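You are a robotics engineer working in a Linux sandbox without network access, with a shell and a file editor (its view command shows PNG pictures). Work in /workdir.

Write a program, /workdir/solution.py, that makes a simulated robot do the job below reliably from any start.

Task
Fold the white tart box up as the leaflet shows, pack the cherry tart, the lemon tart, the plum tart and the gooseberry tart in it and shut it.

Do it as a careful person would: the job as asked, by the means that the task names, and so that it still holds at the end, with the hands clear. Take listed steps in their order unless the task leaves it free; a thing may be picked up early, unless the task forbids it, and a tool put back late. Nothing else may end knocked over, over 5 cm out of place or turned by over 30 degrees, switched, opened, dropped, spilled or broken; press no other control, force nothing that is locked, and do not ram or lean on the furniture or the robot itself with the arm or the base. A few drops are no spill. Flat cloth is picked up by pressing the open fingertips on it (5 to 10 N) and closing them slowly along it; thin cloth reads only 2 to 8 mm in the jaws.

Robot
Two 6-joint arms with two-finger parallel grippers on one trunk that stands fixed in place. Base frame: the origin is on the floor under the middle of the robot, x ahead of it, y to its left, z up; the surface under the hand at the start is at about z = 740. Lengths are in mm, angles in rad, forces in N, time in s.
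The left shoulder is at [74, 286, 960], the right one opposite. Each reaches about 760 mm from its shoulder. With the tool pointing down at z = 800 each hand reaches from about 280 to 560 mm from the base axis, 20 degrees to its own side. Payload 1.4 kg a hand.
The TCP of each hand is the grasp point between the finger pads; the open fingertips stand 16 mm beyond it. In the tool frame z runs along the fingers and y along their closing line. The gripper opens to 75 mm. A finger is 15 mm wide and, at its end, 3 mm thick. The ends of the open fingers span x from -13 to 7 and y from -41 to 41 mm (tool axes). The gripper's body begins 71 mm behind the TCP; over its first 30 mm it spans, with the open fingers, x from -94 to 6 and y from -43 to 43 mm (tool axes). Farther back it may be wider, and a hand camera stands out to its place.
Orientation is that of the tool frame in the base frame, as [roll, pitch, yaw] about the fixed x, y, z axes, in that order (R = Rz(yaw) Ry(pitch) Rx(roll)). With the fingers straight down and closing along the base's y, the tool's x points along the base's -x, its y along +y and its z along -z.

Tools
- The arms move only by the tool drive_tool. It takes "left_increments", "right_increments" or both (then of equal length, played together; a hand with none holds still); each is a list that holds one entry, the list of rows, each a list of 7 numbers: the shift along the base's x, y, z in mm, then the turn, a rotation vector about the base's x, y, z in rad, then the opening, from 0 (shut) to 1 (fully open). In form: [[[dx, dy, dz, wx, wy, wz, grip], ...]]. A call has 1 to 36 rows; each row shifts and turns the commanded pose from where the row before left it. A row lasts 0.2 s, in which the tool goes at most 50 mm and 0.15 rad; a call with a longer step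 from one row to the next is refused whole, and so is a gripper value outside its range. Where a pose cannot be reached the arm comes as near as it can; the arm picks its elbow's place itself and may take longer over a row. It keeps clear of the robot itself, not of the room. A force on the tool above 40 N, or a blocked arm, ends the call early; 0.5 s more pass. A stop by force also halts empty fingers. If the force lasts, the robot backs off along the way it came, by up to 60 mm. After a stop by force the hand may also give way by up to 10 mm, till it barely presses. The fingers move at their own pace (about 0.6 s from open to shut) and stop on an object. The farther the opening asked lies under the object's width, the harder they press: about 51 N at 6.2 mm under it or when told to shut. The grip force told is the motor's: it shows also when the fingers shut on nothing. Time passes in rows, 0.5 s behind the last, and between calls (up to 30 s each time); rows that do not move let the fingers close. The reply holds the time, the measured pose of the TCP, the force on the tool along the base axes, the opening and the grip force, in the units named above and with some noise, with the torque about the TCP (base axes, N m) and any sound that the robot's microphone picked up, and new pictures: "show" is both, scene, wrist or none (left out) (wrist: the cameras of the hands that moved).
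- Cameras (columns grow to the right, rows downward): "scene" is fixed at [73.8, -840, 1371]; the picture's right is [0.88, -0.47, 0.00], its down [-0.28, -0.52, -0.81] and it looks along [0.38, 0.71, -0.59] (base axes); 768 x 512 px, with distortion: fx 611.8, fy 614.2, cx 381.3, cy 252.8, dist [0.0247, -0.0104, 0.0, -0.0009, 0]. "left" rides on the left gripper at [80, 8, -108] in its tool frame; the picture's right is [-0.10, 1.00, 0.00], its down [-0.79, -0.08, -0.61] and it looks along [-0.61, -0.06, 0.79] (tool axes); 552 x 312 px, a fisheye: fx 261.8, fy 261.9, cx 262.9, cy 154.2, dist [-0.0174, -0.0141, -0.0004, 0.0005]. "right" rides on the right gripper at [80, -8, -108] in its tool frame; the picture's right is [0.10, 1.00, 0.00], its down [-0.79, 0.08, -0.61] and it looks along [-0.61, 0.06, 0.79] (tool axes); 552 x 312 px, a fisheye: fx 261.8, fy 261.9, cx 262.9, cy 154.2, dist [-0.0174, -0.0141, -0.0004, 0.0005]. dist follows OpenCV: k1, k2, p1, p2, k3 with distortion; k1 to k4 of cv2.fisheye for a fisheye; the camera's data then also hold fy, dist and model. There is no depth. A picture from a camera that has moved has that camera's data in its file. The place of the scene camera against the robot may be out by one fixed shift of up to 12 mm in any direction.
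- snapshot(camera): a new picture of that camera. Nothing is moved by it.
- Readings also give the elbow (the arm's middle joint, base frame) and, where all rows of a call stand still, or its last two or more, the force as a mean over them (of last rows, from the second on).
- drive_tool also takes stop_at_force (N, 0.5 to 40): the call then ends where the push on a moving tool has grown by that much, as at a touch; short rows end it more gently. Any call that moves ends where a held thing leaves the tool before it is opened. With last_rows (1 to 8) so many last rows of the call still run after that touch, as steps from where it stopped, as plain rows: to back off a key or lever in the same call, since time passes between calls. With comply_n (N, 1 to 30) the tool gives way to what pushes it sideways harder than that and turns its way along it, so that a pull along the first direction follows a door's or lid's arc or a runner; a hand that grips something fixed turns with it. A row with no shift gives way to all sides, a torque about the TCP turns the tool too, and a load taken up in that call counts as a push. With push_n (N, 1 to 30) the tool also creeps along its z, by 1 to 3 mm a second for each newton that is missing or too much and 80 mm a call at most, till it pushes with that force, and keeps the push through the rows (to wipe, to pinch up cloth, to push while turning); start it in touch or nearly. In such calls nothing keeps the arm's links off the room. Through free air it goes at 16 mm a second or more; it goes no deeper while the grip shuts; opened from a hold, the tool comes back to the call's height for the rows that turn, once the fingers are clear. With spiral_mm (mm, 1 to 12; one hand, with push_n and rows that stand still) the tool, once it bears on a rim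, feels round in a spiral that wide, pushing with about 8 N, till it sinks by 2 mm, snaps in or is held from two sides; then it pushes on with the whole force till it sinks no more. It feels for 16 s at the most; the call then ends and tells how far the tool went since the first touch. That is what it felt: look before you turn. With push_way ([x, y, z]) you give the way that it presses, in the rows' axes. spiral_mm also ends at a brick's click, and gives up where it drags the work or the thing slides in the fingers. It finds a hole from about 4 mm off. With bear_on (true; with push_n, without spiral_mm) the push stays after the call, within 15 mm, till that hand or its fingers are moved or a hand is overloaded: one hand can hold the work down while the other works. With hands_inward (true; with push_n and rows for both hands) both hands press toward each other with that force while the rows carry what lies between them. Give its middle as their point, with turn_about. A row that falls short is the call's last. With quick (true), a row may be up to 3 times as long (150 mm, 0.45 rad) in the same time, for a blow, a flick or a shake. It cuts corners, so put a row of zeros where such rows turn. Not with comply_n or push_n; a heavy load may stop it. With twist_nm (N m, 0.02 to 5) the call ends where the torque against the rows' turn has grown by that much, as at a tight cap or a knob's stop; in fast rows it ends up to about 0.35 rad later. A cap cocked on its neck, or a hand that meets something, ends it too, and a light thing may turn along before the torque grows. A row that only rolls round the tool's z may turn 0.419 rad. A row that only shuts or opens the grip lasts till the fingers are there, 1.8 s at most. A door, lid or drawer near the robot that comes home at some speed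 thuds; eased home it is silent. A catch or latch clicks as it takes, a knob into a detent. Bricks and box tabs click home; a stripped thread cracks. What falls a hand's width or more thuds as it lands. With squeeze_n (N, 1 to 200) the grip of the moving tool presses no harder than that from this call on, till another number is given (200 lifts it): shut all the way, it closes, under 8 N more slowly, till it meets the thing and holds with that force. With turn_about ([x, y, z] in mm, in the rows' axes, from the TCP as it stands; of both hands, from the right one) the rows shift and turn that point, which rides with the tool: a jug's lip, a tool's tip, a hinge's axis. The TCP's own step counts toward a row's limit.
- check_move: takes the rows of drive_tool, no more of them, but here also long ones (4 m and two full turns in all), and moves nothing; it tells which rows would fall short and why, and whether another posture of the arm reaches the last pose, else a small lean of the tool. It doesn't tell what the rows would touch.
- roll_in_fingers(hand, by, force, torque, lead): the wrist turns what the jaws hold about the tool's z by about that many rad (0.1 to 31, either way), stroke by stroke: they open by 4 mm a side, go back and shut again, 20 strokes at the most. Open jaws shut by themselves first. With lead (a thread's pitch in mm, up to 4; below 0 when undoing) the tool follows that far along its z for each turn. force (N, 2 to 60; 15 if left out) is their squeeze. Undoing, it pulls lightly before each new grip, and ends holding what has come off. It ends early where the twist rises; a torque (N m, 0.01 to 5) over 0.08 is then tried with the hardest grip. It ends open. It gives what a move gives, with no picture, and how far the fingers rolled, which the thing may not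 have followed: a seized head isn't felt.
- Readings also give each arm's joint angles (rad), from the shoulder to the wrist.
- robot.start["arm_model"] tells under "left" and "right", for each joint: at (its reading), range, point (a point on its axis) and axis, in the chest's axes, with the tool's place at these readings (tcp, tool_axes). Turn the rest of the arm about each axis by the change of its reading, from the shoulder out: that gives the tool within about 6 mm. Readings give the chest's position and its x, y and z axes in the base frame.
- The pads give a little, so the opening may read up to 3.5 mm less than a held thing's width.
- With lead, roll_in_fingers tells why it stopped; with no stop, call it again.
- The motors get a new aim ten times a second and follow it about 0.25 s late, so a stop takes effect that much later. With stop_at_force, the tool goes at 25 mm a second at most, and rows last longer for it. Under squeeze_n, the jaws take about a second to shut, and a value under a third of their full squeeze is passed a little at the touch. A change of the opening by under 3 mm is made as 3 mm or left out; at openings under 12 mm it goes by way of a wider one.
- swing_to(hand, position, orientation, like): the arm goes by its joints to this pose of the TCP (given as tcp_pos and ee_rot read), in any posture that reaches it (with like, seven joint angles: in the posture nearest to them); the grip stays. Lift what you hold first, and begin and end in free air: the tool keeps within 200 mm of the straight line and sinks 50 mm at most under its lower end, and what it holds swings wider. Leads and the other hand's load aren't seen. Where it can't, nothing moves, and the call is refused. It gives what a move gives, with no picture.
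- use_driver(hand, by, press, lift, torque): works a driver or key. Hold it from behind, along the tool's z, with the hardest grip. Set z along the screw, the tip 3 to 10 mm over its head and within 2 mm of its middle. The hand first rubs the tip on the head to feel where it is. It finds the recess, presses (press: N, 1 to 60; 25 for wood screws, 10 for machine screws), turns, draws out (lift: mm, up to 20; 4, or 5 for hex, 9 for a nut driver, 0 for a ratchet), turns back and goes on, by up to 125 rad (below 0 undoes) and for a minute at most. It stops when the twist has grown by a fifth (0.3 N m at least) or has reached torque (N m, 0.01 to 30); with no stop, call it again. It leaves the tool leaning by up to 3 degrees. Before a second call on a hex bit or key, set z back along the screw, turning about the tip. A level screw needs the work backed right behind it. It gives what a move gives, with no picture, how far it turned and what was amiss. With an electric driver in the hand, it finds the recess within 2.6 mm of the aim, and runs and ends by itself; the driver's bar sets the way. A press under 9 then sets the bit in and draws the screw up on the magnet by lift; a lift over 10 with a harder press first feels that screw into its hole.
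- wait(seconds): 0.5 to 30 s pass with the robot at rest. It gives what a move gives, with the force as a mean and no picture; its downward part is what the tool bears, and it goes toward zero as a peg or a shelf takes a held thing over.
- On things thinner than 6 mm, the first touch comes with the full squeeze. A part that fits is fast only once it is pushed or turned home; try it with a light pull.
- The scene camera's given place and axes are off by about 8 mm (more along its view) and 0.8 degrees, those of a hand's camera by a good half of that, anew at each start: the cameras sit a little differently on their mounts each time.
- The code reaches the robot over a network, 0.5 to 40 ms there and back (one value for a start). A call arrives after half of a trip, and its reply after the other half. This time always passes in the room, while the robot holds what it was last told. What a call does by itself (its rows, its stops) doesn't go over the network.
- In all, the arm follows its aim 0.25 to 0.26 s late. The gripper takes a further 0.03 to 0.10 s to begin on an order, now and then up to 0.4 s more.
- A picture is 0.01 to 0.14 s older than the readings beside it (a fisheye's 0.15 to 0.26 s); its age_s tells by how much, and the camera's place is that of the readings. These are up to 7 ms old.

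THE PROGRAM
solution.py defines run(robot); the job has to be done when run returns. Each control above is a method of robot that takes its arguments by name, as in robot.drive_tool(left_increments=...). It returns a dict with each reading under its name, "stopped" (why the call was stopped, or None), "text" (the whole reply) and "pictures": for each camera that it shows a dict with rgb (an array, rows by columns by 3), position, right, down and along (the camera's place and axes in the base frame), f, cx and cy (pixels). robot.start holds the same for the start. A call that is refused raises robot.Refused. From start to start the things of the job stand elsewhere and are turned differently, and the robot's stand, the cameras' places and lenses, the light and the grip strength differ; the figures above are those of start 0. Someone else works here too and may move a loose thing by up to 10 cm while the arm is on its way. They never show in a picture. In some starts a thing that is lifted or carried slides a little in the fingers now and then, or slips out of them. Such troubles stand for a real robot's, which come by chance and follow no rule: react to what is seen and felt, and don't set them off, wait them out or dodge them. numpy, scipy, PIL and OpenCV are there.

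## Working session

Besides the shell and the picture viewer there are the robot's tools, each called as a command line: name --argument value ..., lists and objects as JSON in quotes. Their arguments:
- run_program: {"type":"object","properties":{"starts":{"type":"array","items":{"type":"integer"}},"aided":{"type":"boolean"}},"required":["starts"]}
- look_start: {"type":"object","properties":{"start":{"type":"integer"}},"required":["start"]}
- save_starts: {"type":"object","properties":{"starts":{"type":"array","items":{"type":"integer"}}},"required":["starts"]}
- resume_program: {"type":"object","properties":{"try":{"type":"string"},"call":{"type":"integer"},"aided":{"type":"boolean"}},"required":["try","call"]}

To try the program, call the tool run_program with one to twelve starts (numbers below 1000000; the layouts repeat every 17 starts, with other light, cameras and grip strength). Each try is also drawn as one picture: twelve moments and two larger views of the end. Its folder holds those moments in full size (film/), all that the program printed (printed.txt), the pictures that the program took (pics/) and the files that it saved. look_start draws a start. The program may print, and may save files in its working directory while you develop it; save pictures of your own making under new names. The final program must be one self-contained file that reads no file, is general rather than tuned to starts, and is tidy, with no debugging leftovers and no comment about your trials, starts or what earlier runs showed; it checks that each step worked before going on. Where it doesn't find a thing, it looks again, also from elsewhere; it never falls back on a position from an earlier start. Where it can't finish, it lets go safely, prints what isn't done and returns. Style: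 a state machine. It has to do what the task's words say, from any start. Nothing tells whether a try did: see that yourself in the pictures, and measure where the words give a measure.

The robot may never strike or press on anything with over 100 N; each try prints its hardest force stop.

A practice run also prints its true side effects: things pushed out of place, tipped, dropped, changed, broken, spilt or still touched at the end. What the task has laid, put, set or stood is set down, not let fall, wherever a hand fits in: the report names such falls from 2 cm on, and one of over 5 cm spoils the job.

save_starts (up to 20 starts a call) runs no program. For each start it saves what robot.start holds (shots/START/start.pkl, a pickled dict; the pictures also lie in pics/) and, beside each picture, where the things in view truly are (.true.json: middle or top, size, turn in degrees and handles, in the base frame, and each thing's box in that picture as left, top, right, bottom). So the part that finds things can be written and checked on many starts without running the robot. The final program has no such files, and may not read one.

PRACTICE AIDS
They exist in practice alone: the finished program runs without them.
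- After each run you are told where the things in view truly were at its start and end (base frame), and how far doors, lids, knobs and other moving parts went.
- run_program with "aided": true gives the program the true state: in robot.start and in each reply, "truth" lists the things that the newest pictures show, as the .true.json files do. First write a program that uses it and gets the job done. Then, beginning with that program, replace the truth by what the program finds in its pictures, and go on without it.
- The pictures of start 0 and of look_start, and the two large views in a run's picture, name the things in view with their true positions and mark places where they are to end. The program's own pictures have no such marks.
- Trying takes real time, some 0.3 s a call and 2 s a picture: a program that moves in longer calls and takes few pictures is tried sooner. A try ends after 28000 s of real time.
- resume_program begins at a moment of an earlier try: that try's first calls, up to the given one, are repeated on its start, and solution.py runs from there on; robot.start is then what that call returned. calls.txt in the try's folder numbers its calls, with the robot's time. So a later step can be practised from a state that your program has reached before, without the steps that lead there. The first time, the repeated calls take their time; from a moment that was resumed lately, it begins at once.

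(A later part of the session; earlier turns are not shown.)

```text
truly, at the start (base frame, mm): white tart box middle [340.0, 121.0, 741.0], turned 165.0 degrees; cherry tart middle [421.0, 389.0, 750.0], turned 89.0 degrees; white tart box inside top [339.0, 119.0, 743.0], turned 165.0 degrees; lemon tart middle [333.0, 401.0, 750.0], turned 115.0 degrees; plum tart middle [515.0, -316.0, 750.0], turned -91.0 degrees; gooseberry tart middle [324.0, -411.0, 750.0], turned -37.0 degrees; white tart box right side middle [236.0, 148.0, 741.0], turned to -0.0 degrees (shut 90.0, open 0.0); white tart box right front ear middle [264.0, 256.0, 741.0], turned to -0.0 degrees (shut 90.0, open 0.0); white tart box front wall middle [368.0, 229.0, 741.0], turned to -0.0 degrees (shut 90.0, open 0.0); white tart box wall top middle [375.0, 257.0, 741.0], turned to -0.0 degrees (shut 90.0, open 0.0); white tart box right back ear middle [208.0, 39.0, 741.0], turned to 0.0 degrees (shut 90.0, open 0.0); white tart box back wall middle [312.0, 12.0, 741.0], turned to -0.0 degrees (shut 90.0, open 0.0); white tart box inner wall middle [382.0, 285.0, 741.0], turned to -0.0 degrees (shut 90.0, open 0.0); white tart box left side middle [444.0, 94.0, 741.0], turned to -0.0 degrees (shut 90.0, open 0.0); white tart box left front ear middle [472.0, 203.0, 741.0], turned to -0.0 degrees (shut 90.0, open 0.0); white tart box lid flap middle [259.0, -191.0, 741.0], turned to 0.0 degrees (shut 90.0, open 0.0)
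truly, at the end (base frame, mm): white tart box middle [364.0, 15.0, 741.0], turned -178.0 degrees; white tart box wall top middle [362.0, 98.0, 793.0], turned to 88.2 degrees (shut 90.0, open 0.0); white tart box front wall middle [361.0, 102.0, 767.0], turned to 89.4 degrees (shut 90.0, open 0.0); white tart box inner wall middle [362.0, 94.0, 768.0], turned to 91.0 degrees (shut 90.0, open 0.0); white tart box lid flap middle [362.0, 90.0, 773.0], turned to 87.6 degrees (shut 90.0, open 0.0); white tart box right back ear middle [314.0, -70.0, 767.0], turned to 89.4 degrees (shut 90.0, open 0.0); white tart box back wall middle [367.0, -73.0, 767.0], turned to 87.5 degrees (shut 90.0, open 0.0); white tart box right side middle [282.0, 12.0, 767.0], turned to 89.2 degrees (shut 90.0, open 0.0); white tart box right lid wing middle [287.0, 9.0, 773.0], turned to 87.8 degrees (shut 90.0, open 0.0); white tart box lid middle [364.0, 8.0, 793.0], turned to 92.0 degrees (shut 90.0, open 0.0)
truly, parts that move: white tart box right side turns from 90 (shut) to 0 (open) degrees: -0 at the start, -0 to 134.1 on the way, 89.2 at the end; white tart box right front ear turns from 90 (shut) to 0 (open) degrees: -0 at the start, -0 to 151.9 on the way, 89.6 at the end; white tart box front wall turns from 90 (shut) to 0 (open) degrees: -0 at the start, -0.7 to 91.5 on the way, 89.4 at the end; white tart box wall top turns from 90 (shut) to 0 (open) degrees: -0 at the start, -0.9 to 90.1 on the way, 88.2 at the end; white tart box right back ear turns from 90 (shut) to 0 (open) degrees: 0 at the start, 0 to 152.3 on the way, 89.4 at the end; white tart box back wall turns from 90 (shut) to 0 (open) degrees: -0 at the start, -0.3 to 90.5 on the way, 87.5 at the end; white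 tart box inner wall turns from 90 (shut) to 0 (open) degrees: -0 at the start, -0 to 138.7 on the way, 91 at the end; white tart box left side turns from 90 (shut) to 0 (open) degrees: -0 at the start, -0 to 135.1 on the way, 89.2 at the end
The box is folded, packed and shut.

start 356: the program ran to its end; ended at 1902 s after 889 calls; force stops 0; side effects: none; picture: runs/132_start356/film.png
truly, at the start (base frame, mm): white tart box middle [396.0, 222.0, 741.0], turned 165.0 degrees; cherry tart middle [536.0, 492.0, 750.0], turned 75.0 degrees; white tart box inside top [395.0, 221.0, 743.0], turned 165.0 degrees; lemon tart middle [289.0, 438.0, 750.0], turned 157.0 degrees; plum tart middle [393.0, -265.0, 750.0], turned 60.0 degrees; gooseberry tart middle [598.0, -164.0, 750.0], turned -82.0 degrees; white tart box right side middle [292.0, 251.0, 741.0], turned to -0.0 degrees (shut 90.0, open 0.0); white tart box right front ear middle [322.0, 359.0, 741.0], turned to -0.0 degrees (shut 90.0, open 0.0); white tart box right back ear middle [263.0, 143.0, 741.0], turned to 0.0 degrees (shut 90.0, open 0.0); white tart box front wall middle [425.0, 331.0, 741.0], turned to -0.0 degrees (shut 90.0, open 0.0); white tart box back wall middle [366.0, 114.0, 741.0], turned to -0.0 degrees (shut 90.0, open 0.0); white tart box wall top middle [433.0, 358.0, 741.0], turned to -0.0 degrees (shut 90.0, open 0.0); white tart box inner wall middle [440.0, 386.0, 741.0], turned to -0.0 degrees (shut 90.0, open 0.0); white tart box left side middle [499.0, 194.0, 741.0], turned to -0.0 degrees (shut 90.0, open 0.0); white tart box right lid wing middle [243.0, 33.0, 741.0], turned to 0.0 degrees (shut 90.0, open 0.0); white tart box left front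 ear middle [528.0, 303.0, 741.0], turned to -0.0 degrees (shut 90.0, open 0.0)
truly, at the end (base frame, mm): white tart box middle [390.0, 16.0, 741.0], turned -179.0 degrees; white tart box wall top middle [389.0, 100.0, 793.0], turned to 86.1 degrees (shut 90.0, open 0.0); white tart box front wall middle [389.0, 103.0, 767.0], turned to 89.4 degrees (shut 90.0, open 0.0); white tart box right back ear middle [338.0, -68.0, 767.0], turned to 89.5 degrees (shut 90.0, open 0.0); white tart box inner wall middle [389.0, 96.0, 768.0], turned to 93.0 degrees (shut 90.0, open 0.0); white tart box lid flap middle [389.0, 91.0, 771.0], turned to 87.1 degrees (shut 90.0, open 0.0); white tart box back wall middle [391.0, -71.0, 767.0], turned to 87.5 degrees (shut 90.0, open 0.0); white tart box right side middle [308.0, 15.0, 767.0], turned to 89.3 degrees (shut 90.0, open 0.0); white tart box right lid wing middle [312.0, 11.0, 772.0], turned to 88.1 degrees (shut 90.0, open 0.0); white tart box lid middle [390.0, 9.0, 792.0], turned to 92.6 degrees (shut 90.0, open 0.0)
truly, parts that move: white tart box right side turns from 90 (shut) to 0 (open) degrees: -0 at the start, -0 to 134.2 on the way, 89.3 at the end; white tart box right front ear turns from 90 (shut) to 0 (open) degrees: -0 at the start, -0.1 to 152.1 on the way, 89.6 at the end; white tart box right back ear turns from 90 (shut) to 0 (open) degrees: 0 at the start, -0.1 to 151.7 on the way, 89.5 at the end; white tart box front wall turns from 90 (shut) to 0 (open) degrees: -0 at the start, -0.1 to 91.4 on the way, 89.4 at the end; white tart box back wall turns from 90 (shut) to 0 (open) degrees: -0 at the start, -0.1 to 90.5 on the way, 87.5 at the end; white tart box wall top turns from 90 (shut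) to 0 (open) degrees: -0 at the start, -1 to 88 on the way, 86.1 at the end; white tart box inner wall turns from 90 (shut) to 0 (open) degrees: -0 at the start, -0 to 145.4 on the way, 93 at the end; white tart box left side turns from 90 (shut) to 0 (open) degrees: -0 at the start, -0.1 to 136.5 on the way, 89.3 at the end
The box is folded, packed and shut.

start 368: the program ran to its end; ended at 1956 s after 917 calls; force stops 0; side effects: none; picture: runs/132_start368/film.png
truly, at the start (base frame, mm): white tart box middle [456.0, 37.0, 741.0], turned -177.0 degrees; cherry tart middle [392.0, 442.0, 750.0], turned 79.0 degrees; white tart box inside top [456.0, 35.0, 743.0], turned -177.0 degrees; lemon tart middle [623.0, 300.0, 750.0], turned -90.0 degrees; plum tart middle [535.0, -404.0, 750.0], turned -133.0 degrees; gooseberry tart middle [393.0, -406.0, 750.0], turned 123.0 degrees; white tart box right back ear middle [355.0, -81.0, 741.0], turned to 0.0 degrees (shut 90.0, open 0.0); white tart box right lid wing middle [372.0, -191.0, 741.0], turned to 0.0 degrees (shut 90.0, open 0.0); white tart box right side middle [349.0, 31.0, 741.0], turned to 0.0 degrees (shut 90.0, open 0.0); white tart box back wall middle [462.0, -75.0, 741.0], turned to -0.0 degrees (shut 90.0, open 0.0); white tart box lid middle [468.0, -182.0, 741.0], turned to 0.0 degrees (shut 90.0, open 0.0); white tart box lid flap middle [474.0, -284.0, 741.0], turned to 0.0 degrees (shut 90.0, open 0.0); white tart box right front ear middle [343.0, 143.0, 741.0], turned to -0.0 degrees (shut 90.0, open 0.0); white tart box left lid wing middle [565.0, -180.0, 741.0], turned to 0.0 degrees (shut 90.0, open 0.0); white tart box left back ear middle [569.0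, -69.0, 741.0], turned to 0.0 degrees (shut 90.0, open 0.0); white tart box left side middle [563.0, 43.0, 741.0], turned to -0.0 degrees (shut 90.0, open 0.0)
truly, at the end (base frame, mm): white tart box middle [423.0, 4.0, 741.0], turned -176.0 degrees; white tart box wall top middle [417.0, 88.0, 793.0], turned to 87.9 degrees (shut 90.0, open 0.0); white tart box front wall middle [416.0, 91.0, 767.0], turned to 89.4 degrees (shut 90.0, open 0.0); white tart box inner wall middle [417.0, 84.0, 768.0], turned to 91.3 degrees (shut 90.0, open 0.0); white tart box lid flap middle [417.0, 79.0, 769.0], turned to 86.4 degrees (shut 90.0, open 0.0); white tart box back wall middle [429.0, -83.0, 767.0], turned to 87.6 degrees (shut 90.0, open 0.0)
truly, parts that move: white tart box right back ear turns from 90 (shut) to 0 (open) degrees: 0 at the start, 0 to 151.8 on the way, 89.5 at the end; white tart box right lid wing turns from 90 (shut) to 0 (open) degrees: 0 at the start, 0 to 152.6 on the way, 87.9 at the end; white tart box right side turns from 90 (shut) to 0 (open) degrees: 0 at the start, 0 to 134 on the way, 89.4 at the end; white tart box back wall turns from 90 (shut) to 0 (open) degrees: -0 at the start, -1.5 to 90.5 on the way, 87.6 at the end; white tart box lid turns from 90 (shut) to 0 (open) degrees: 0 at the start, -9.4 to 93.3 on the way, 93.3 at the end; white tart box lid flap turns from 90 (shut) to 0 (open) degrees: 0 at the start, 0 to 111.6 on the way, 86.4 at the end; white tart box right front ear turns from 90 (shut) to 0 (open) degrees: -0 at the start, -0 to 151.9 on the way, 89.6 at the end; white tart box left lid wing turns from 90 (shut) to 0 (open) degrees: 0 at the start, -0.1 to 154.3 on the way, 91.7 at the end
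The box is folded, packed and shut.
```

```bash
cd /workdir/w; grep -v " ok .* 0 \[\]$" f_3.txt | cut -c1-300 | head -20; wc -l f_3.txt; python lg.py 132 | cut -c1-260 | head -60
```

```text
128_start242 229 raise the near side (10, -70) -3 [('far side', 49), ('near side', 67)] STOP could not fold in the far back ear bringrea*1 raisesid*3 foldear*7 6 []
128_start240 196 raise the far side (-28, -83) -5 [('near side', 64), ('cherry', [466.0, 449.0])] ok bringrea*1 raisesid*2 bringrea*1 raisesid*2 bringrea*1 raisesid*2 raisesid*3 foldear*1 2 []
128_start247 175 raise the far side (-18, -15) 7 [('far side', 48), ('near side', 58), ('lemon', [481.0, 442.0])] ok bringrea*1 raisesid*2 bringrea*1 raisesid*2 raisesid*3 foldear*1 1 []
129_start250 181 raise the far side (-25, 81) 11 [('near side', 69), ('plum', [462.0, -491.0])] ok bringrea*1 raisesid*2 bringrea*1 raisesid*2 bringrea*1 raisesid*2 bringrea*1 raisesid*2 raisesid*3 foldear*1 3 []
129_start252 398 lock the front wall (-26, 27) -6 [] ok lockwal*3 foldwin*5 foldwin*5 0 ["!call 60 {'gap': 1} [[308.0, 115.0, 867.0], [271.0, 23.0, 848.0]]"]
129_start266 131 raise the far side (-57, -2) 2 [('near side', 64)] ok bringrea*1 raisesid*2 bringrea*1 raisesid*2 raisesid*3 foldear*1 1 []
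128_start248 155 raise the far side (-27, -12) -12 [('near side', 50), ('lemon', [651.0, 363.0])] ok bringrea*1 raisesid*2 bringrea*1 raisesid*2 bringrea*1 raisesid*2 raisesid*3 foldear*1 2 []
128_start243 454 raise the front wall (-9, -2) -8 [] ok raisewal*1 lockwal*3 foldwin*5 0 ["!call 86 {'gap': 7} [[330.0, 80.0, 873.0], [283.0, -13.0, 839.0]]"]
129_start266 174 bring the carton within reach (16, -9) 10 [('far side', 59), ('near side', 56)] STOP could not fold in the far back ear bringrea*1 raisesid*3 foldear*7 6 []
129_start265 193 raise the near side (0, 0) 8 [('far side', 57), ('near side', 68), ('gooseberry', [761.0, -368.0])] STOP could not fold in the far back ear raisesid*2 foldear*1 bringrea*1 foldear*6 6 []
128_start248 165 raise the far side (21, 18) -11 [('near side', 46)] ok bringrea*1 raisesid*2 bringrea*1 raisesid*2 raisesid*3 foldear*1 1 []
129_start282 225 raise the near side (-12, -2) 3 [('far side', 69), ('near side', 49)] ok bringrea*1 raisesid*2 bringrea*1 foldear*1 foldear*1 1 []
128_start240 227 raise the far side (-43, -54) 4 [('far side', 56), ('near side', 46)] ok bringrea*1 raisesid*2 bringrea*1 raisesid*2 raisesid*3 foldear*1 1 []
271 f_3.txt
132_start341 find S1*5 MOVE*2 FS*6 NS*2 ear*4 in*5 MOVE in*3 fr REFIND fr lock FW*5 NW*6 fl*5 ba lid pack*3 TARTS pack*3 shut*3 minq 0.31
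   [S1] #71 >> row 18 (left hand): the force on the tool passed its limit at 40 N (the readings are from after the stop)
   [FS] #165 >> row 18 (left hand): the force on the tool passed its limit at 40 N (the readings are from after the stop)
   [in] #351 l q0.78 d(-10 +3 -0.4) ri=15/3! in=-0/9! FS=81/83
   [in] #359 l q0.73 d(-9 +4 +1.0) ri=15/2! in=-0/12!
   [in] #370 l q0.68 d(-8 +4 +0.7) ri=26/3! in=-1/21!
   [MOVE] #374 l q0.80 d(-8 +5 +0.6) ri=26/3! in=-1/21!
   ... 43 more
    [('C', '(-32 26 z12)'), ('L', '(28 -38 z12)'), ('P', '(-32 -36 z12)'), ('G', '(34 25 z12)')]
    The box is folded, packed and shut.
132_start344 find MOVE*3 TARTS MOVE S1*4 MOVE S1*2 FS*6 NS ear*4 in*6 fr MOVE lock FW*4 NW*4 fl*4 ba lid pack TARTS pack*5 shut*3 minq 0.56
   [MOVE] #111 >> row 9 (right hand): the held thing left the tool
   [MOVE] UPSET in check_grip < set_down < move_tart < move_carton
   [FS] #297 >> row 20 (left hand): the held thing left the tool
   [lock] #574 l q0.81 d(+8 -10 -2.0) fr=89/88 ri=89/81! in=90/99! FS=89/89
   [fl] #651 r q0.87 d(+10 -12 -1.5) ri=89/81!
   [fl] #661 r q0.86 d(+8 -10 -1.2) ri=89/81! fl=15/16
   ... 15 more
    [('C', '(-31 25 z12)'), ('L', '(33 25 z12)'), ('P', '(-30 -35 z12)'), ('G', '(34 -38 z12)')]
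    The box is folded, packed and shut.
132_start345 find S1*5 MOVE*2 S1*2 MOVE FS*5 NS*2 ear*4 in*4 fr REFIND fr lock FW*5 NW*5 fl*6 ba lid pack*5 shut*3 minq 0.5
   [FS] #198 >> row 18 (right hand): the arm was blocked 
   [fr] #417 l FAIL0.48 d(-1 +11 +1.7)
   [fr] #417 l FAIL0.47 d(-11 +10 +1.7)
   [fr] UPSET in look < lift < raise_front < advance
   [FW] #534 >> row 13 (right hand): the arm was blocked 
   [FW] #552 r q0.68 d(-0 +7 +1.5) FW=90/83!
   ... 1 more
    [('C', '(-31 -44 z12)'), ('L', '(36 24 z12)'), ('P', '(-34 29 z12)'), ('G', '(33 -42 z12)')]
    The box is folded, packed and shut.
132_start347 find S1*5 MOVE*2 FS*6 NS*2 ear*4 in*5 fr lock FW*6 NW*4 fl*6 ba lid pack*4 TARTS pack shut*3 minq 0.58
   [lock] #451 l q0.84 d(+1 -5 -1.7) fr=89/88 ri=88/81 in=91/99! FS=89/89
   [FW] #485 >> row 21 (right hand): the arm was blocked
   [NW] #518 r q0.74 d(+3 -9 -1.6) in=91/99!
   [NW] #528 r q0.80 d(+2 -7 -1.3) in=91/99! NW=19/22
   [NW] #537 r q0.83 d(+3 -8 -1.2) in=91/99! NW=68/69
   [NW] #548 r q0.76 d(+2 -6 -1.1) in=91/99! NW=88/88
   ... 12 more
    [('C', '(-31 -34 z12)'), ('L', '(34 -39 z12)'), ('P', '(-32 27 z12)'), ('G', '(31 25 z12)')]
    The box is folded, packed and shut.
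132_start348 find S1*4 MOVE*3 FS*2 NS*4 ear*4 in*4 fr lock FW*4 NW*4 fl*4 ba lid pack*4 shut*3 minq 0.58
   [lock] #455 >> row 3 (left hand): the held thing left the tool
   [lock] #456 >> row 1 (left hand): the held thing left the tool
   [lock] #466 l q0.88 d(+1 +8 +2.4) fr=89/88 ri=88/81 in=92/99! FS=89/90
   [FW] #489 >> row 22 (right hand): the arm was blocked
   [NW] #510 r q0.74 d(+3 +8 +2.5) in=92/99! FW=93/88
   [NW] #519 r q0.85 d(+2 +8 +2.6) in=92/99! NW=16/23
   ... 4 more
    [('C', '(-34 -39 z12)'), ('L', '(35 26 z12)'), ('P', '(-32 24 z12)'), ('G', '(29 -41 z12)')]
    The box is folded, packed and shut.
132_start350 find S1*6 MOVE FS*5 NS*2 ear*4 in*5 MOVE fr lock FW*6 NW*5 fl*6 ba lid pack*3 REFIND PUT pack*3 shut*3 minq 0.45
   [FS] #130 >> row 18 (right hand): the arm was blocked 
   [FW] #465 >> row 19 (right hand): the arm was blocked 
   [FW] #493 r q0.71 d(-14 +11 +1.5) FW=94/85!
   [FW] #502 r q0.73 d(-12 +8 +1.7) FW=97/88!
   [NW] #506 r q0.75 d(-12 +9 +1.9) NS=89/89 FW=97/89!
   [NW] #514 r q0.76 d(-13 +9 +2.3) NW=17/18 FW=97/90!
   ... 3 more
    [('C', '(-31 29 z12)'), ('L', '(39 24 z12)'), ('P', '(-37 -42 z12)'), ('G', '(32 -38 z12)')]
    The box is folded, packed and shut.
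```

```bash
cd /workdir/w; python x63.py 132 | cut -c1-220 | head -70; wc -l src/*.py; pgrep -af python | head
```

```text
132s341 771 l lem  [0 w46.1 g2.0 dz-13 t0] [3 w29.5 g0.0 dz-38 t0 STOP] [4 w7.6 g0.2 dz-37 t0] [5 w0.0 g0.1 dz-37 t0]
132s344 108 r goo  [0 w47.5 g1.7 dz-11 t0] [3 w31.1 g0.0 dz-46 t0 STOP] [4 w4.3 g0.1 dz-46 t0] [5 w0.0 g27.0 dz-46 t0] [6 w0.0 g27.2 dz-46 t0] [7 w0.0 g27.0 dz-46 t0] [8 w0.0 g26.3 dz-46 t0]
132s344 748 l che  [0 w46.6 g2.9 dz-15 t0] [3 w18.0 g0.0 dz-40 t0 STOP] [4 w0.2 g0.1 dz-40 t0]
132s347 772 r goo  [0 w46.2 g2.9 dz-11 t0] [3 w17.9 g0.1 dz-86 t0 STOP] [4 w0.0 g0.0 dz-86 t0]
132s348 646 l che  [0 w47.1 g2.5 dz-9 t0] [3 w44.1 g5.0 dz-22 t2] [15 w41.6 g5.2 dz-17 t0]
132s352 98 r goo  [0 w47.4 g1.8 dz-12 t0] [3 w42.2 g5.1 dz-15 t1]
   233 src/a_arm.py
   498 src/b_see.py
   131 src/b_table.py
   121 src/c_move.py
   515 src/d_plan.py
   275 src/e_job.py
   628 src/f_steps.py
  2401 total
```

```bash
cd /workdir/w; cat y5.py; echo ------; cat y2.py; echo -----; grep -c STOP f_3.txt; grep STOP f_3.txt | cut -c1-300
```

```text
from y2 import *
seed=int(sys.argv[1]); rng=np.random.default_rng(seed); t0=time.time()
runs=[os.path.basename(d) for d in glob.glob('/workdir/runs/129_*')+glob.glob('/workdir/runs/128_*')]
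while time.time()-t0<float(sys.argv[2]):
    run=runs[rng.integers(len(runs))]; st=[x for x in stages(run)[1:] if x[1]!='find the tarts']
    names=sorted({s for _,s in st})+['pack the tarts']*5+['raise a side','raise the far side']*3; nm=names[rng.integers(len(names))]; c=[n for n,s in st if s==nm]
    if not c: continue
    n=c[rng.integers(len(c))]
    a=rng.uniform(0,360); r=rng.uniform(0,100 if rng.random()<.5 else 30); sh=(round(r*cos(a)),round(r*sin(a))); tw=round(rng.uniform(-12,12)); note=[]
    def edit(j):
        if len(j.table.feet())<4: raise KeyError
        for s in SIDES:
            if 50<j.box[s]<80 and j.stage<4: j.box.angles[INDEX[s]]=rng.uniform(46,78); note.append((s,round(j.box[s])))
        if j.table.tarts and rng.random()<.7:
            t=list(j.table.tarts)[rng.integers(len(j.table.tarts))]; a=rng.uniform(0,360); p=j.table.tarts[t]+rng.uniform(40,100)*vec(cos(a),sin(a),0)
            o=[f for k,f in j.table.feet().items() if k!=t]
            if j.table.from_edge(p)>30 and cdist([p],o).min()>60 and j.table.from_leaflet(p[None])[0]>35: j.table.tarts[t]=p; note.append((t,p[:2].round().tolist()))
    try: res=trial(run,n,sh,tw,1 if nm=='pack the tarts' else 3,edit)
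    except KeyError: continue
    except Exception as e: res=('EXC '+traceback.format_exc()[-300:],)
    if res: print(run,n,nm,sh,tw,note,*res,flush=True)
------
# planner fuzz: put the carton somewhere else at a checkpoint of a logged run and run on dry for a few stages
from dry2 import *
import re,io,contextlib,random
def stages(run):
    out=[]
    for l in open(glob.glob('/workdir/runs/%s/log.txt'%run)[0]):
        m=re.match(r'#(\d+) t\d+ (.*)',l)
        if m: out.append((int(m[1]),m[2]))
    return out
def trial(run,n,shift,twist,more=2,edit=None):
    f=Fake(int(run.split('start')[1])%17); j=load(run,n,f); j.__dict__.setdefault('stuck',False)
    for h in HANDS: f.arms[h].command=j.arms[h].command
    b=j.box; b.ranges={}; b.guesses=[]; packed=dict(j.table.packed)
    b.origin=b.origin+vec(*shift,0); b.R=turn(Z,twist)@b.R
    if edit: edit(j)
    if j.table.from_edge(b.origin)<25 or j.table.from_leaflet(b.marks()).min()<3: return None
    if j.table.tarts and cdist(b.marks()[:,:2],np.array(list(j.table.tarts.values()))[:,:2]).min()<TART_RADIUS: return None
    Worker.survey=lambda j,*a:setattr(j,'carton_seen',True)
    end=min(j.stage+more,len(STATES)); seq=[]; buf=io.StringIO()
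    with contextlib.redirect_stdout(buf):
        try:
            while j.stage<end: seq.append(j.next_state()[0]); j.advance()
            res='ok'
        except Trouble as t: res='STOP '+str(t)
    o=buf.getvalue()
    return res,' '.join('%s*%d'%(k.split()[0]+k.split()[-1][:3],len(list(v))) for k,v in itertools.groupby(seq))[:150],o.count('NO PLAN'),re.findall(r'!call.*',o)[:2]
if __name__=='__main__':
    def edit(j): j.box.angles[INDEX['near side']]=55; j.box.origin[0]=396
    print(trial('131_start300',176,(0,0),3,3,edit))
-----
3
128_start242 229 raise the near side (10, -70) -3 [('far side', 49), ('near side', 67)] STOP could not fold in the far back ear bringrea*1 raisesid*3 foldear*7 6 []
129_start266 174 bring the carton within reach (16, -9) 10 [('far side', 59), ('near side', 56)] STOP could not fold in the far back ear bringrea*1 raisesid*3 foldear*7 6 []
129_start265 193 raise the near side (0, 0) 8 [('far side', 57), ('near side', 68), ('gooseberry', [761.0, -368.0])] STOP could not fold in the far back ear raisesid*2 foldear*1 bringrea*1 foldear*6 6 []
```

```bash
cd /workdir/w; cat src/e_job.py
```

```text
# ---------------------------------------------------------------- planning and looking

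def gap(a, b):
    """The least distance between the hulls of the two arms, each in several postures."""
    return (cdist(a.reshape(-1, 3), b.reshape(-1, 3))
            - np.tile(HULL_RADIUS, len(a))[:, None] - np.tile(HULL_RADIUS, len(b))).min()


def beyond(*parts):
    return np.linalg.norm(np.maximum(parts, 0), axis=0)


CARD_SQUEEZE, TART_SQUEEZE = 28, 2.2
TART_HOLD = 1  # Jaws that are told this keep the grip they have, and don't go after a tart that slides.
TRAVEL_HEIGHTS, CARRY_HEIGHTS = (110, 165, 220, 275), (48, 85)
APPROACHES = ([[spot] for spot in ((0, 150), (90, 150), (-90, 150), (150, 30), (-150, 30), (175, -30))]
              + [[(u, -250), (u, v)] for u in (150, 175, 200, 225, -150, -175) for v in (-90, -20)])
CARTON_LOOKOUTS = ((400, 190), (340, 230), (440, 170))
TABLE_LOOKOUTS = ((350, 200, -10, -20), (260, 300, 0, -20), (450, 380, 0, 20), (400, 230, -10, 0),
                  (350, 420, 15, -20), (480, 250, 0, 30), (380, 300, -25, 10))


class Worker(Rig):
    """Chooses among plans, travels between them, and looks for the carton and the tarts."""

    def __init__(self, robot):
        super().__init__(robot)
        self.carton_seen = False
        self.cramped = False
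        self.false_alarms = 0
        self.rounds = 0
        self.dropped = {}

    def clearance(self, arm, hulls, touched=(), tart=None):
        """The least distance from an arm in these postures to its shoulder, the leaflet, the tarts and the carton."""
        x, y, z = np.moveaxis(hulls, -1, 0)
        gaps = [self.table.from_leaflet(hulls) + 15,
                beyond(np.hypot(x - arm.root[0], y - arm.root[1]) - 62, 860 - z) + 99 * (HULL_LINK > 0),
                z - TABLE + 99 * (HULL[:, 5] != 0) + 8]
        gaps += [beyond(np.hypot(x - foot[0], y - foot[1]) - TART_RADIUS, z - foot[2] - TART_HEIGHT) + 6
                 for name, foot in self.table.feet().items() if name != tart]
        return min((np.array(gaps) - HULL_RADIUS).min(), self.box.gap(hulls, touched))

    def room(self, plan):
        """The least margin, roughly in mm, that a plan keeps to the arm's limits and to what is around."""
        arm, least, hulls, told = self.arms[plan.hand], 40, [], []
        for way in plan.ways():
            q, torque, room = arm.solve(way)
            pins = way.force[2] < -4 and way.at[2] < TABLE + 15
            least = min(least, room, self.table.from_edge(way.at) - 9 if pins else room)
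            if least < 0:
                return least
            hulls.append(arm.hull(q, way.opening))
            told += [arm.hull(arm.told(q, torque), way.opening)] if torque.any() else []
        plan.hulls = np.array(hulls + told)
        trunk = beyond(plan.hulls[..., 0] - 170, np.abs(plan.hulls[..., 2] - 825) - 40) - HULL_RADIUS
        return min(least, trunk.min(), self.clearance(arm, np.array(hulls), plan.touched, getattr(plan, 'tart', None)))

    def ranked(self, plans):
        return sorted((x for x in ((self.room(p), p) for p in plans) if x[0] > 0), key=lambda x: -x[0])

    def accept(self, options, enough):
        """The best option of the first group that has one with room enough, or else the best of all."""
        most, best = 0, None
        for group in options:
            most, best = max([(most, best)] + list(group), key=lambda x: x[0])
            if most > enough:
                break
        if not best:
            self.cramped = True
            raise Cramped
        return best

    def choose(self, groups, enough=12):
        return self.accept((self.ranked(group) for group in groups), enough)

    def choose_pair(self, helpers, groups, enough=12):
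        """Plans for a helping hand and a working hand that leave room for each other."""
        helping = functools.cache(lambda hand: self.ranked(helpers(hand)))
        return self.accept(([(min(room, spare, gap(helper.hulls, plan.hulls)), (helper, plan))
                             for room, plan in self.ranked(group)[:6] for spare, helper in helping(other(plan.hand))]
                            for group in groups), enough)

    def above(self, hand, way, height):
        """The way point lifted to a height, and drawn back as far as the arm needs for that."""
        way = way._replace(at=way.at + Z * max(0, TABLE + height - way.at[2]), force=np.zeros(3))
        inward = unit((self.arms[hand].root - way.at) * (1, 1, 0))
        for back, lean in sorted(itertools.product(range(0, 130, 10), range(0, 41, 4)), key=lambda x: x[0] + 3 * x[1]):
            drawn = way._replace(at=way.at + back * inward, R=turn(np.cross(Z, inward), lean) @ way.R)
            if self.arms[hand].solve(drawn)[2] > 6:
                return drawn
        return way

    def passage(self, hand, start, goal):
        """The two ends of a swing that is high enough to clear the carton."""
        arm, options = self.arms[hand], []
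        for height in TRAVEL_HEIGHTS:
            ends = [self.above(hand, way, height) for way in (start, goal)]
            hulls = [arm.hull(q, OPEN) for q in np.linspace(*(arm.solve(way)[0] for way in ends), 14)]
            options.append((self.box.gap(np.array(hulls), ()), ends))
            if options[-1][0] > 32:
                break
        return max(options, key=lambda x: x[0])[1]

    def go(self, goals):
        now = {h: self.arms[h].here(goals[h].point) for h in goals}
        if any(np.linalg.norm(now[h].at - g.at) > 45 or np.linalg.norm(rotvec(now[h].R @ g.R.T)) > 0.5
               for h, g in goals.items()):
            ends = {h: self.passage(h, now[h], g) for h, g in goals.items()}
            self.follow({h: [ends[h][0]] for h in goals})
            self.swing({h: ends[h][1] for h in goals})
        laden = any(arm.holding for arm in self.arms.values())
        self.follow({h: [g, g] for h, g in goals.items()}, squeeze_n=TART_HOLD if laden else 200)

    def routes(self, hand, goal, height):
        """Routes at this height: to a place on the table, or to the carton's side and only there up and over it."""
        start = self.arms[hand].here(goal.point)
        low = lambda way: self.above(hand, way._replace(at=way.at * (1, 1, 0)), height)
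        if not self.in_carton(goal.at):
            yield Route(hand, [start, low(start), low(goal), goal])
        for spots, yaw in itertools.product(APPROACHES, range(-90, 121, 30)):
            vias = [low(start._replace(at=self.box.at(*spot, 0), R=turn(Z, yaw) @ start.R)) for spot in spots]
            for share in (0, 0.3):
                top = self.above(hand, blend(vias[-1], goal, share), min(goal.at[2] - TABLE, 118))
                yield Route(hand, [start, low(start), *vias, top, goal])

    def carry(self, hand, goals):
        """Takes a tart to the last of these goals, by the lowest and shortest route that keeps well off everything."""
        feet = list(self.table.feet().values())
        things = np.vstack([self.box.marks()] + [foot + TART_HEIGHT * Z for foot in feet])
        width, half = TART_RADIUS * np.repeat((1, 2), (len(OWNER), len(feet))), TART_HEIGHT / 2
        heights, most, best = CARRY_HEIGHTS * (not self.in_carton(self.arms[hand].tcp)), 4, None
        for route in (route for height in heights for goal in goals
                      for route in sorted(self.routes(hand, goal, height), key=lambda route: route.length)):
            line = route.line()
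            inland = self.table.from_edge(line)
            away = beyond(cdist(line[:, :2], things[:, :2]) - width, np.abs(line[:, 2:] - half - things[:, 2]) - half).min()
            if inland.min() > min(30, inland[0], inland[-1]) - 1 and 2 * away > most + 3:
                room = self.room(route)
                margin = room > 0 and min(2 * away, 15 + 3 * room, self.box.gap(route.hulls, ()))
                if margin > most + 3:
                    most, best = margin, route
            if most > 25:
                break
        if best:
            self.follow({hand: best.corners + goals[-1:]})

    def park(self, *hands):
        goals = {h: Way(vec(290, 400 * arm.side, 960), ori(0, 10), OPEN) for h, arm in self.arms.items()
                 if h in hands and (arm.tcp[2] < 950 or arm.tcp[1] * arm.side < 350)}
        if goals:
            self.go(goals)

    def open_up(self, *hands):
        """Opens the jaws where they are, so that they take no card along."""
        self.follow({h: [self.arms[h].here()._replace(opening=max(AJAR, self.arms[h].asked))] * 4 for h in hands})

    def withdraw(self):
        """Lifts the hands off whatever they are at."""
        self.open_up(*HANDS)
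        self.follow({h: [self.above(h, arm.here(), 110)] for h, arm in self.arms.items()})

    def release(self, plan, step=12):
        """Takes a hand off its work, whatever stops it on the way."""
        if not self.follow({plan.hand: plan.leave}, step=step):
            self.open_up(plan.hand)
            self.back_off({plan.hand: plan.leave[-1]})

    def back_off(self, goals):
        """Takes hands that were stopped into free air, and finds out where their commands stand."""
        self.swing(goals)
        self.settle(goals)

    def lookout(self, hand, x, y, yaw, pitch):
        arm = self.arms[hand]
        for height in (200, 250, 300):
            way = self.above(hand, Way(vec(x, y, TABLE), ori(yaw * arm.side, pitch), OPEN), height)
            if self.box.gap(arm.hull(arm.solve(way)[0], OPEN)[None], ()) > 60:
                break
        return way

    def look(self, hand):
        """Finds the carton in a picture; upsets the step if it is not about where it was thought to be.

        The oftener it was missed and then found unmoved, the poorer a picture of it will do.
        """
        box, view = self.box, self.view(hand)
        before = copy.copy(box)
        if not box.see_carton(hand, view, GOOD_FIT - 0.2 * self.false_alarms):
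            box.search({hand: view}, 70, 16)
            if not box.see_carton(hand, view, CLEAR_FIT):
                box.origin, box.R = before.origin, before.R
                self.carton_seen = False
        if not self.carton_seen or np.linalg.norm(box.origin - before.origin) > 30 or abs(box.yaw - before.yaw) > 10:
            raise Upset
        return view

    def survey(self, reach, twist):
        """Finds the carton anew, from high up and with every hand that is free."""
        box, arms = self.box, {h: arm for h, arm in self.arms.items() if not arm.holding}
        for x, y in CARTON_LOOKOUTS:
            self.go({h: self.lookout(h, x, box.at(0, -60, 0)[1] + y * arm.side, -10, 0) for h, arm in arms.items()})
            views, before = {h: self.view(h) for h in arms}, copy.copy(box)
            box.search(views, reach, twist)
            self.carton_seen = any([box.see_carton(h, views[h]) for h in arms])
            if self.carton_seen:
                unmoved = np.linalg.norm(box.origin - before.origin) < 8 and abs(box.yaw - before.yaw) < 3
                self.false_alarms = unmoved * (self.false_alarms + 1)
                return self.park(*arms)
            box.origin, box.R = before.origin, before.R
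        raise Trouble('the carton is not to be seen')

    def find_tarts(self, chart=False):
        """Looks over the table from more and more places, until all tarts that are not packed have been seen.

        One that has left the jaws may lie face down near there; a fair view of its filling counts for more than that.
        """
        table, best = self.table, {}
        wanted = [name for name in FILLINGS if name not in table.packed]
        aside, self.rounds = (0, 1, -1)[self.rounds % 3], self.rounds + 1
        table.upturned.clear()
        for count, (x, y, yaw, pitch) in enumerate(TABLE_LOOKOUTS):
            self.go({h: self.lookout(h, x, (y + 45 * abs(aside)) * a.side, yaw + 20 * aside, pitch)
                     for h, a in self.arms.items()})
            for hand in HANDS:
                view = self.view(hand)
                if chart:
                    table.chart(hand, view)
                for name in wanted:
                    sightings = [(*table.match(hand, view, name, vec(480, 0, TABLE), 620), False)]
                    if name in self.dropped:
                        foot, score = table.match(hand, view, None, self.dropped[name], 220)
                        sightings.append((foot, 0.12 + 0.4 * score, True))
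                    for foot, score, upturned in sightings:
                        if score > best.get(name, (0.4,))[0]:
                            best[name] = score, foot, upturned
            if count >= 3 * chart and len(best) == len(wanted) and min(seen[0] for seen in best.values()) > 0.65:
                break
        table.tarts = {name: foot for name, (_, foot, _) in best.items()}
        table.upturned = {name for name, (_, _, upturned) in best.items() if upturned}
        self.park(*HANDS)

    def spot_tart(self, hand, name):
        """Finds a tart near its known place in a new picture; gives how far it was from there."""
        table, view = self.table, self.view(hand)
        before = table.tarts.pop(name)
        foot, score = table.match(hand, view, name, before, 130)
        shift = np.linalg.norm(foot - before)
        if score < (0.15 if shift < 25 else 0.7 if name in table.upturned else 0.4):
            raise Upset
        table.tarts[name] = foot
        if name in table.upturned:
            self.dropped[name] = foot
        return shift

    def in_carton(self, foot):
        return np.abs((foot - self.box.origin) @ self.box.R)[:2].max() < 75

    def count_packed(self, hand, view):
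        """Notes which tarts stand in their slots, and where the others in the carton are.

        They may stand farther from their slots once no more room is needed for another.
        """
        box, table, spots = self.box, self.table, {}
        for name in FILLINGS:
            foot, score = table.match(hand, view, name, box.at(0, 0, CARD), 75)
            if score > 0.28 and self.in_carton(foot):
                table.packed.pop(name, None)
                table.tarts[name], spots[name] = foot, (foot - box.origin) @ box.R
        for name, spot in spots.items():
            if cdist([spot], SLOTS).min() < (12 if len(spots) == len(FILLINGS) else 9):
                table.packed[name] = spot
                del table.tarts[name]
```

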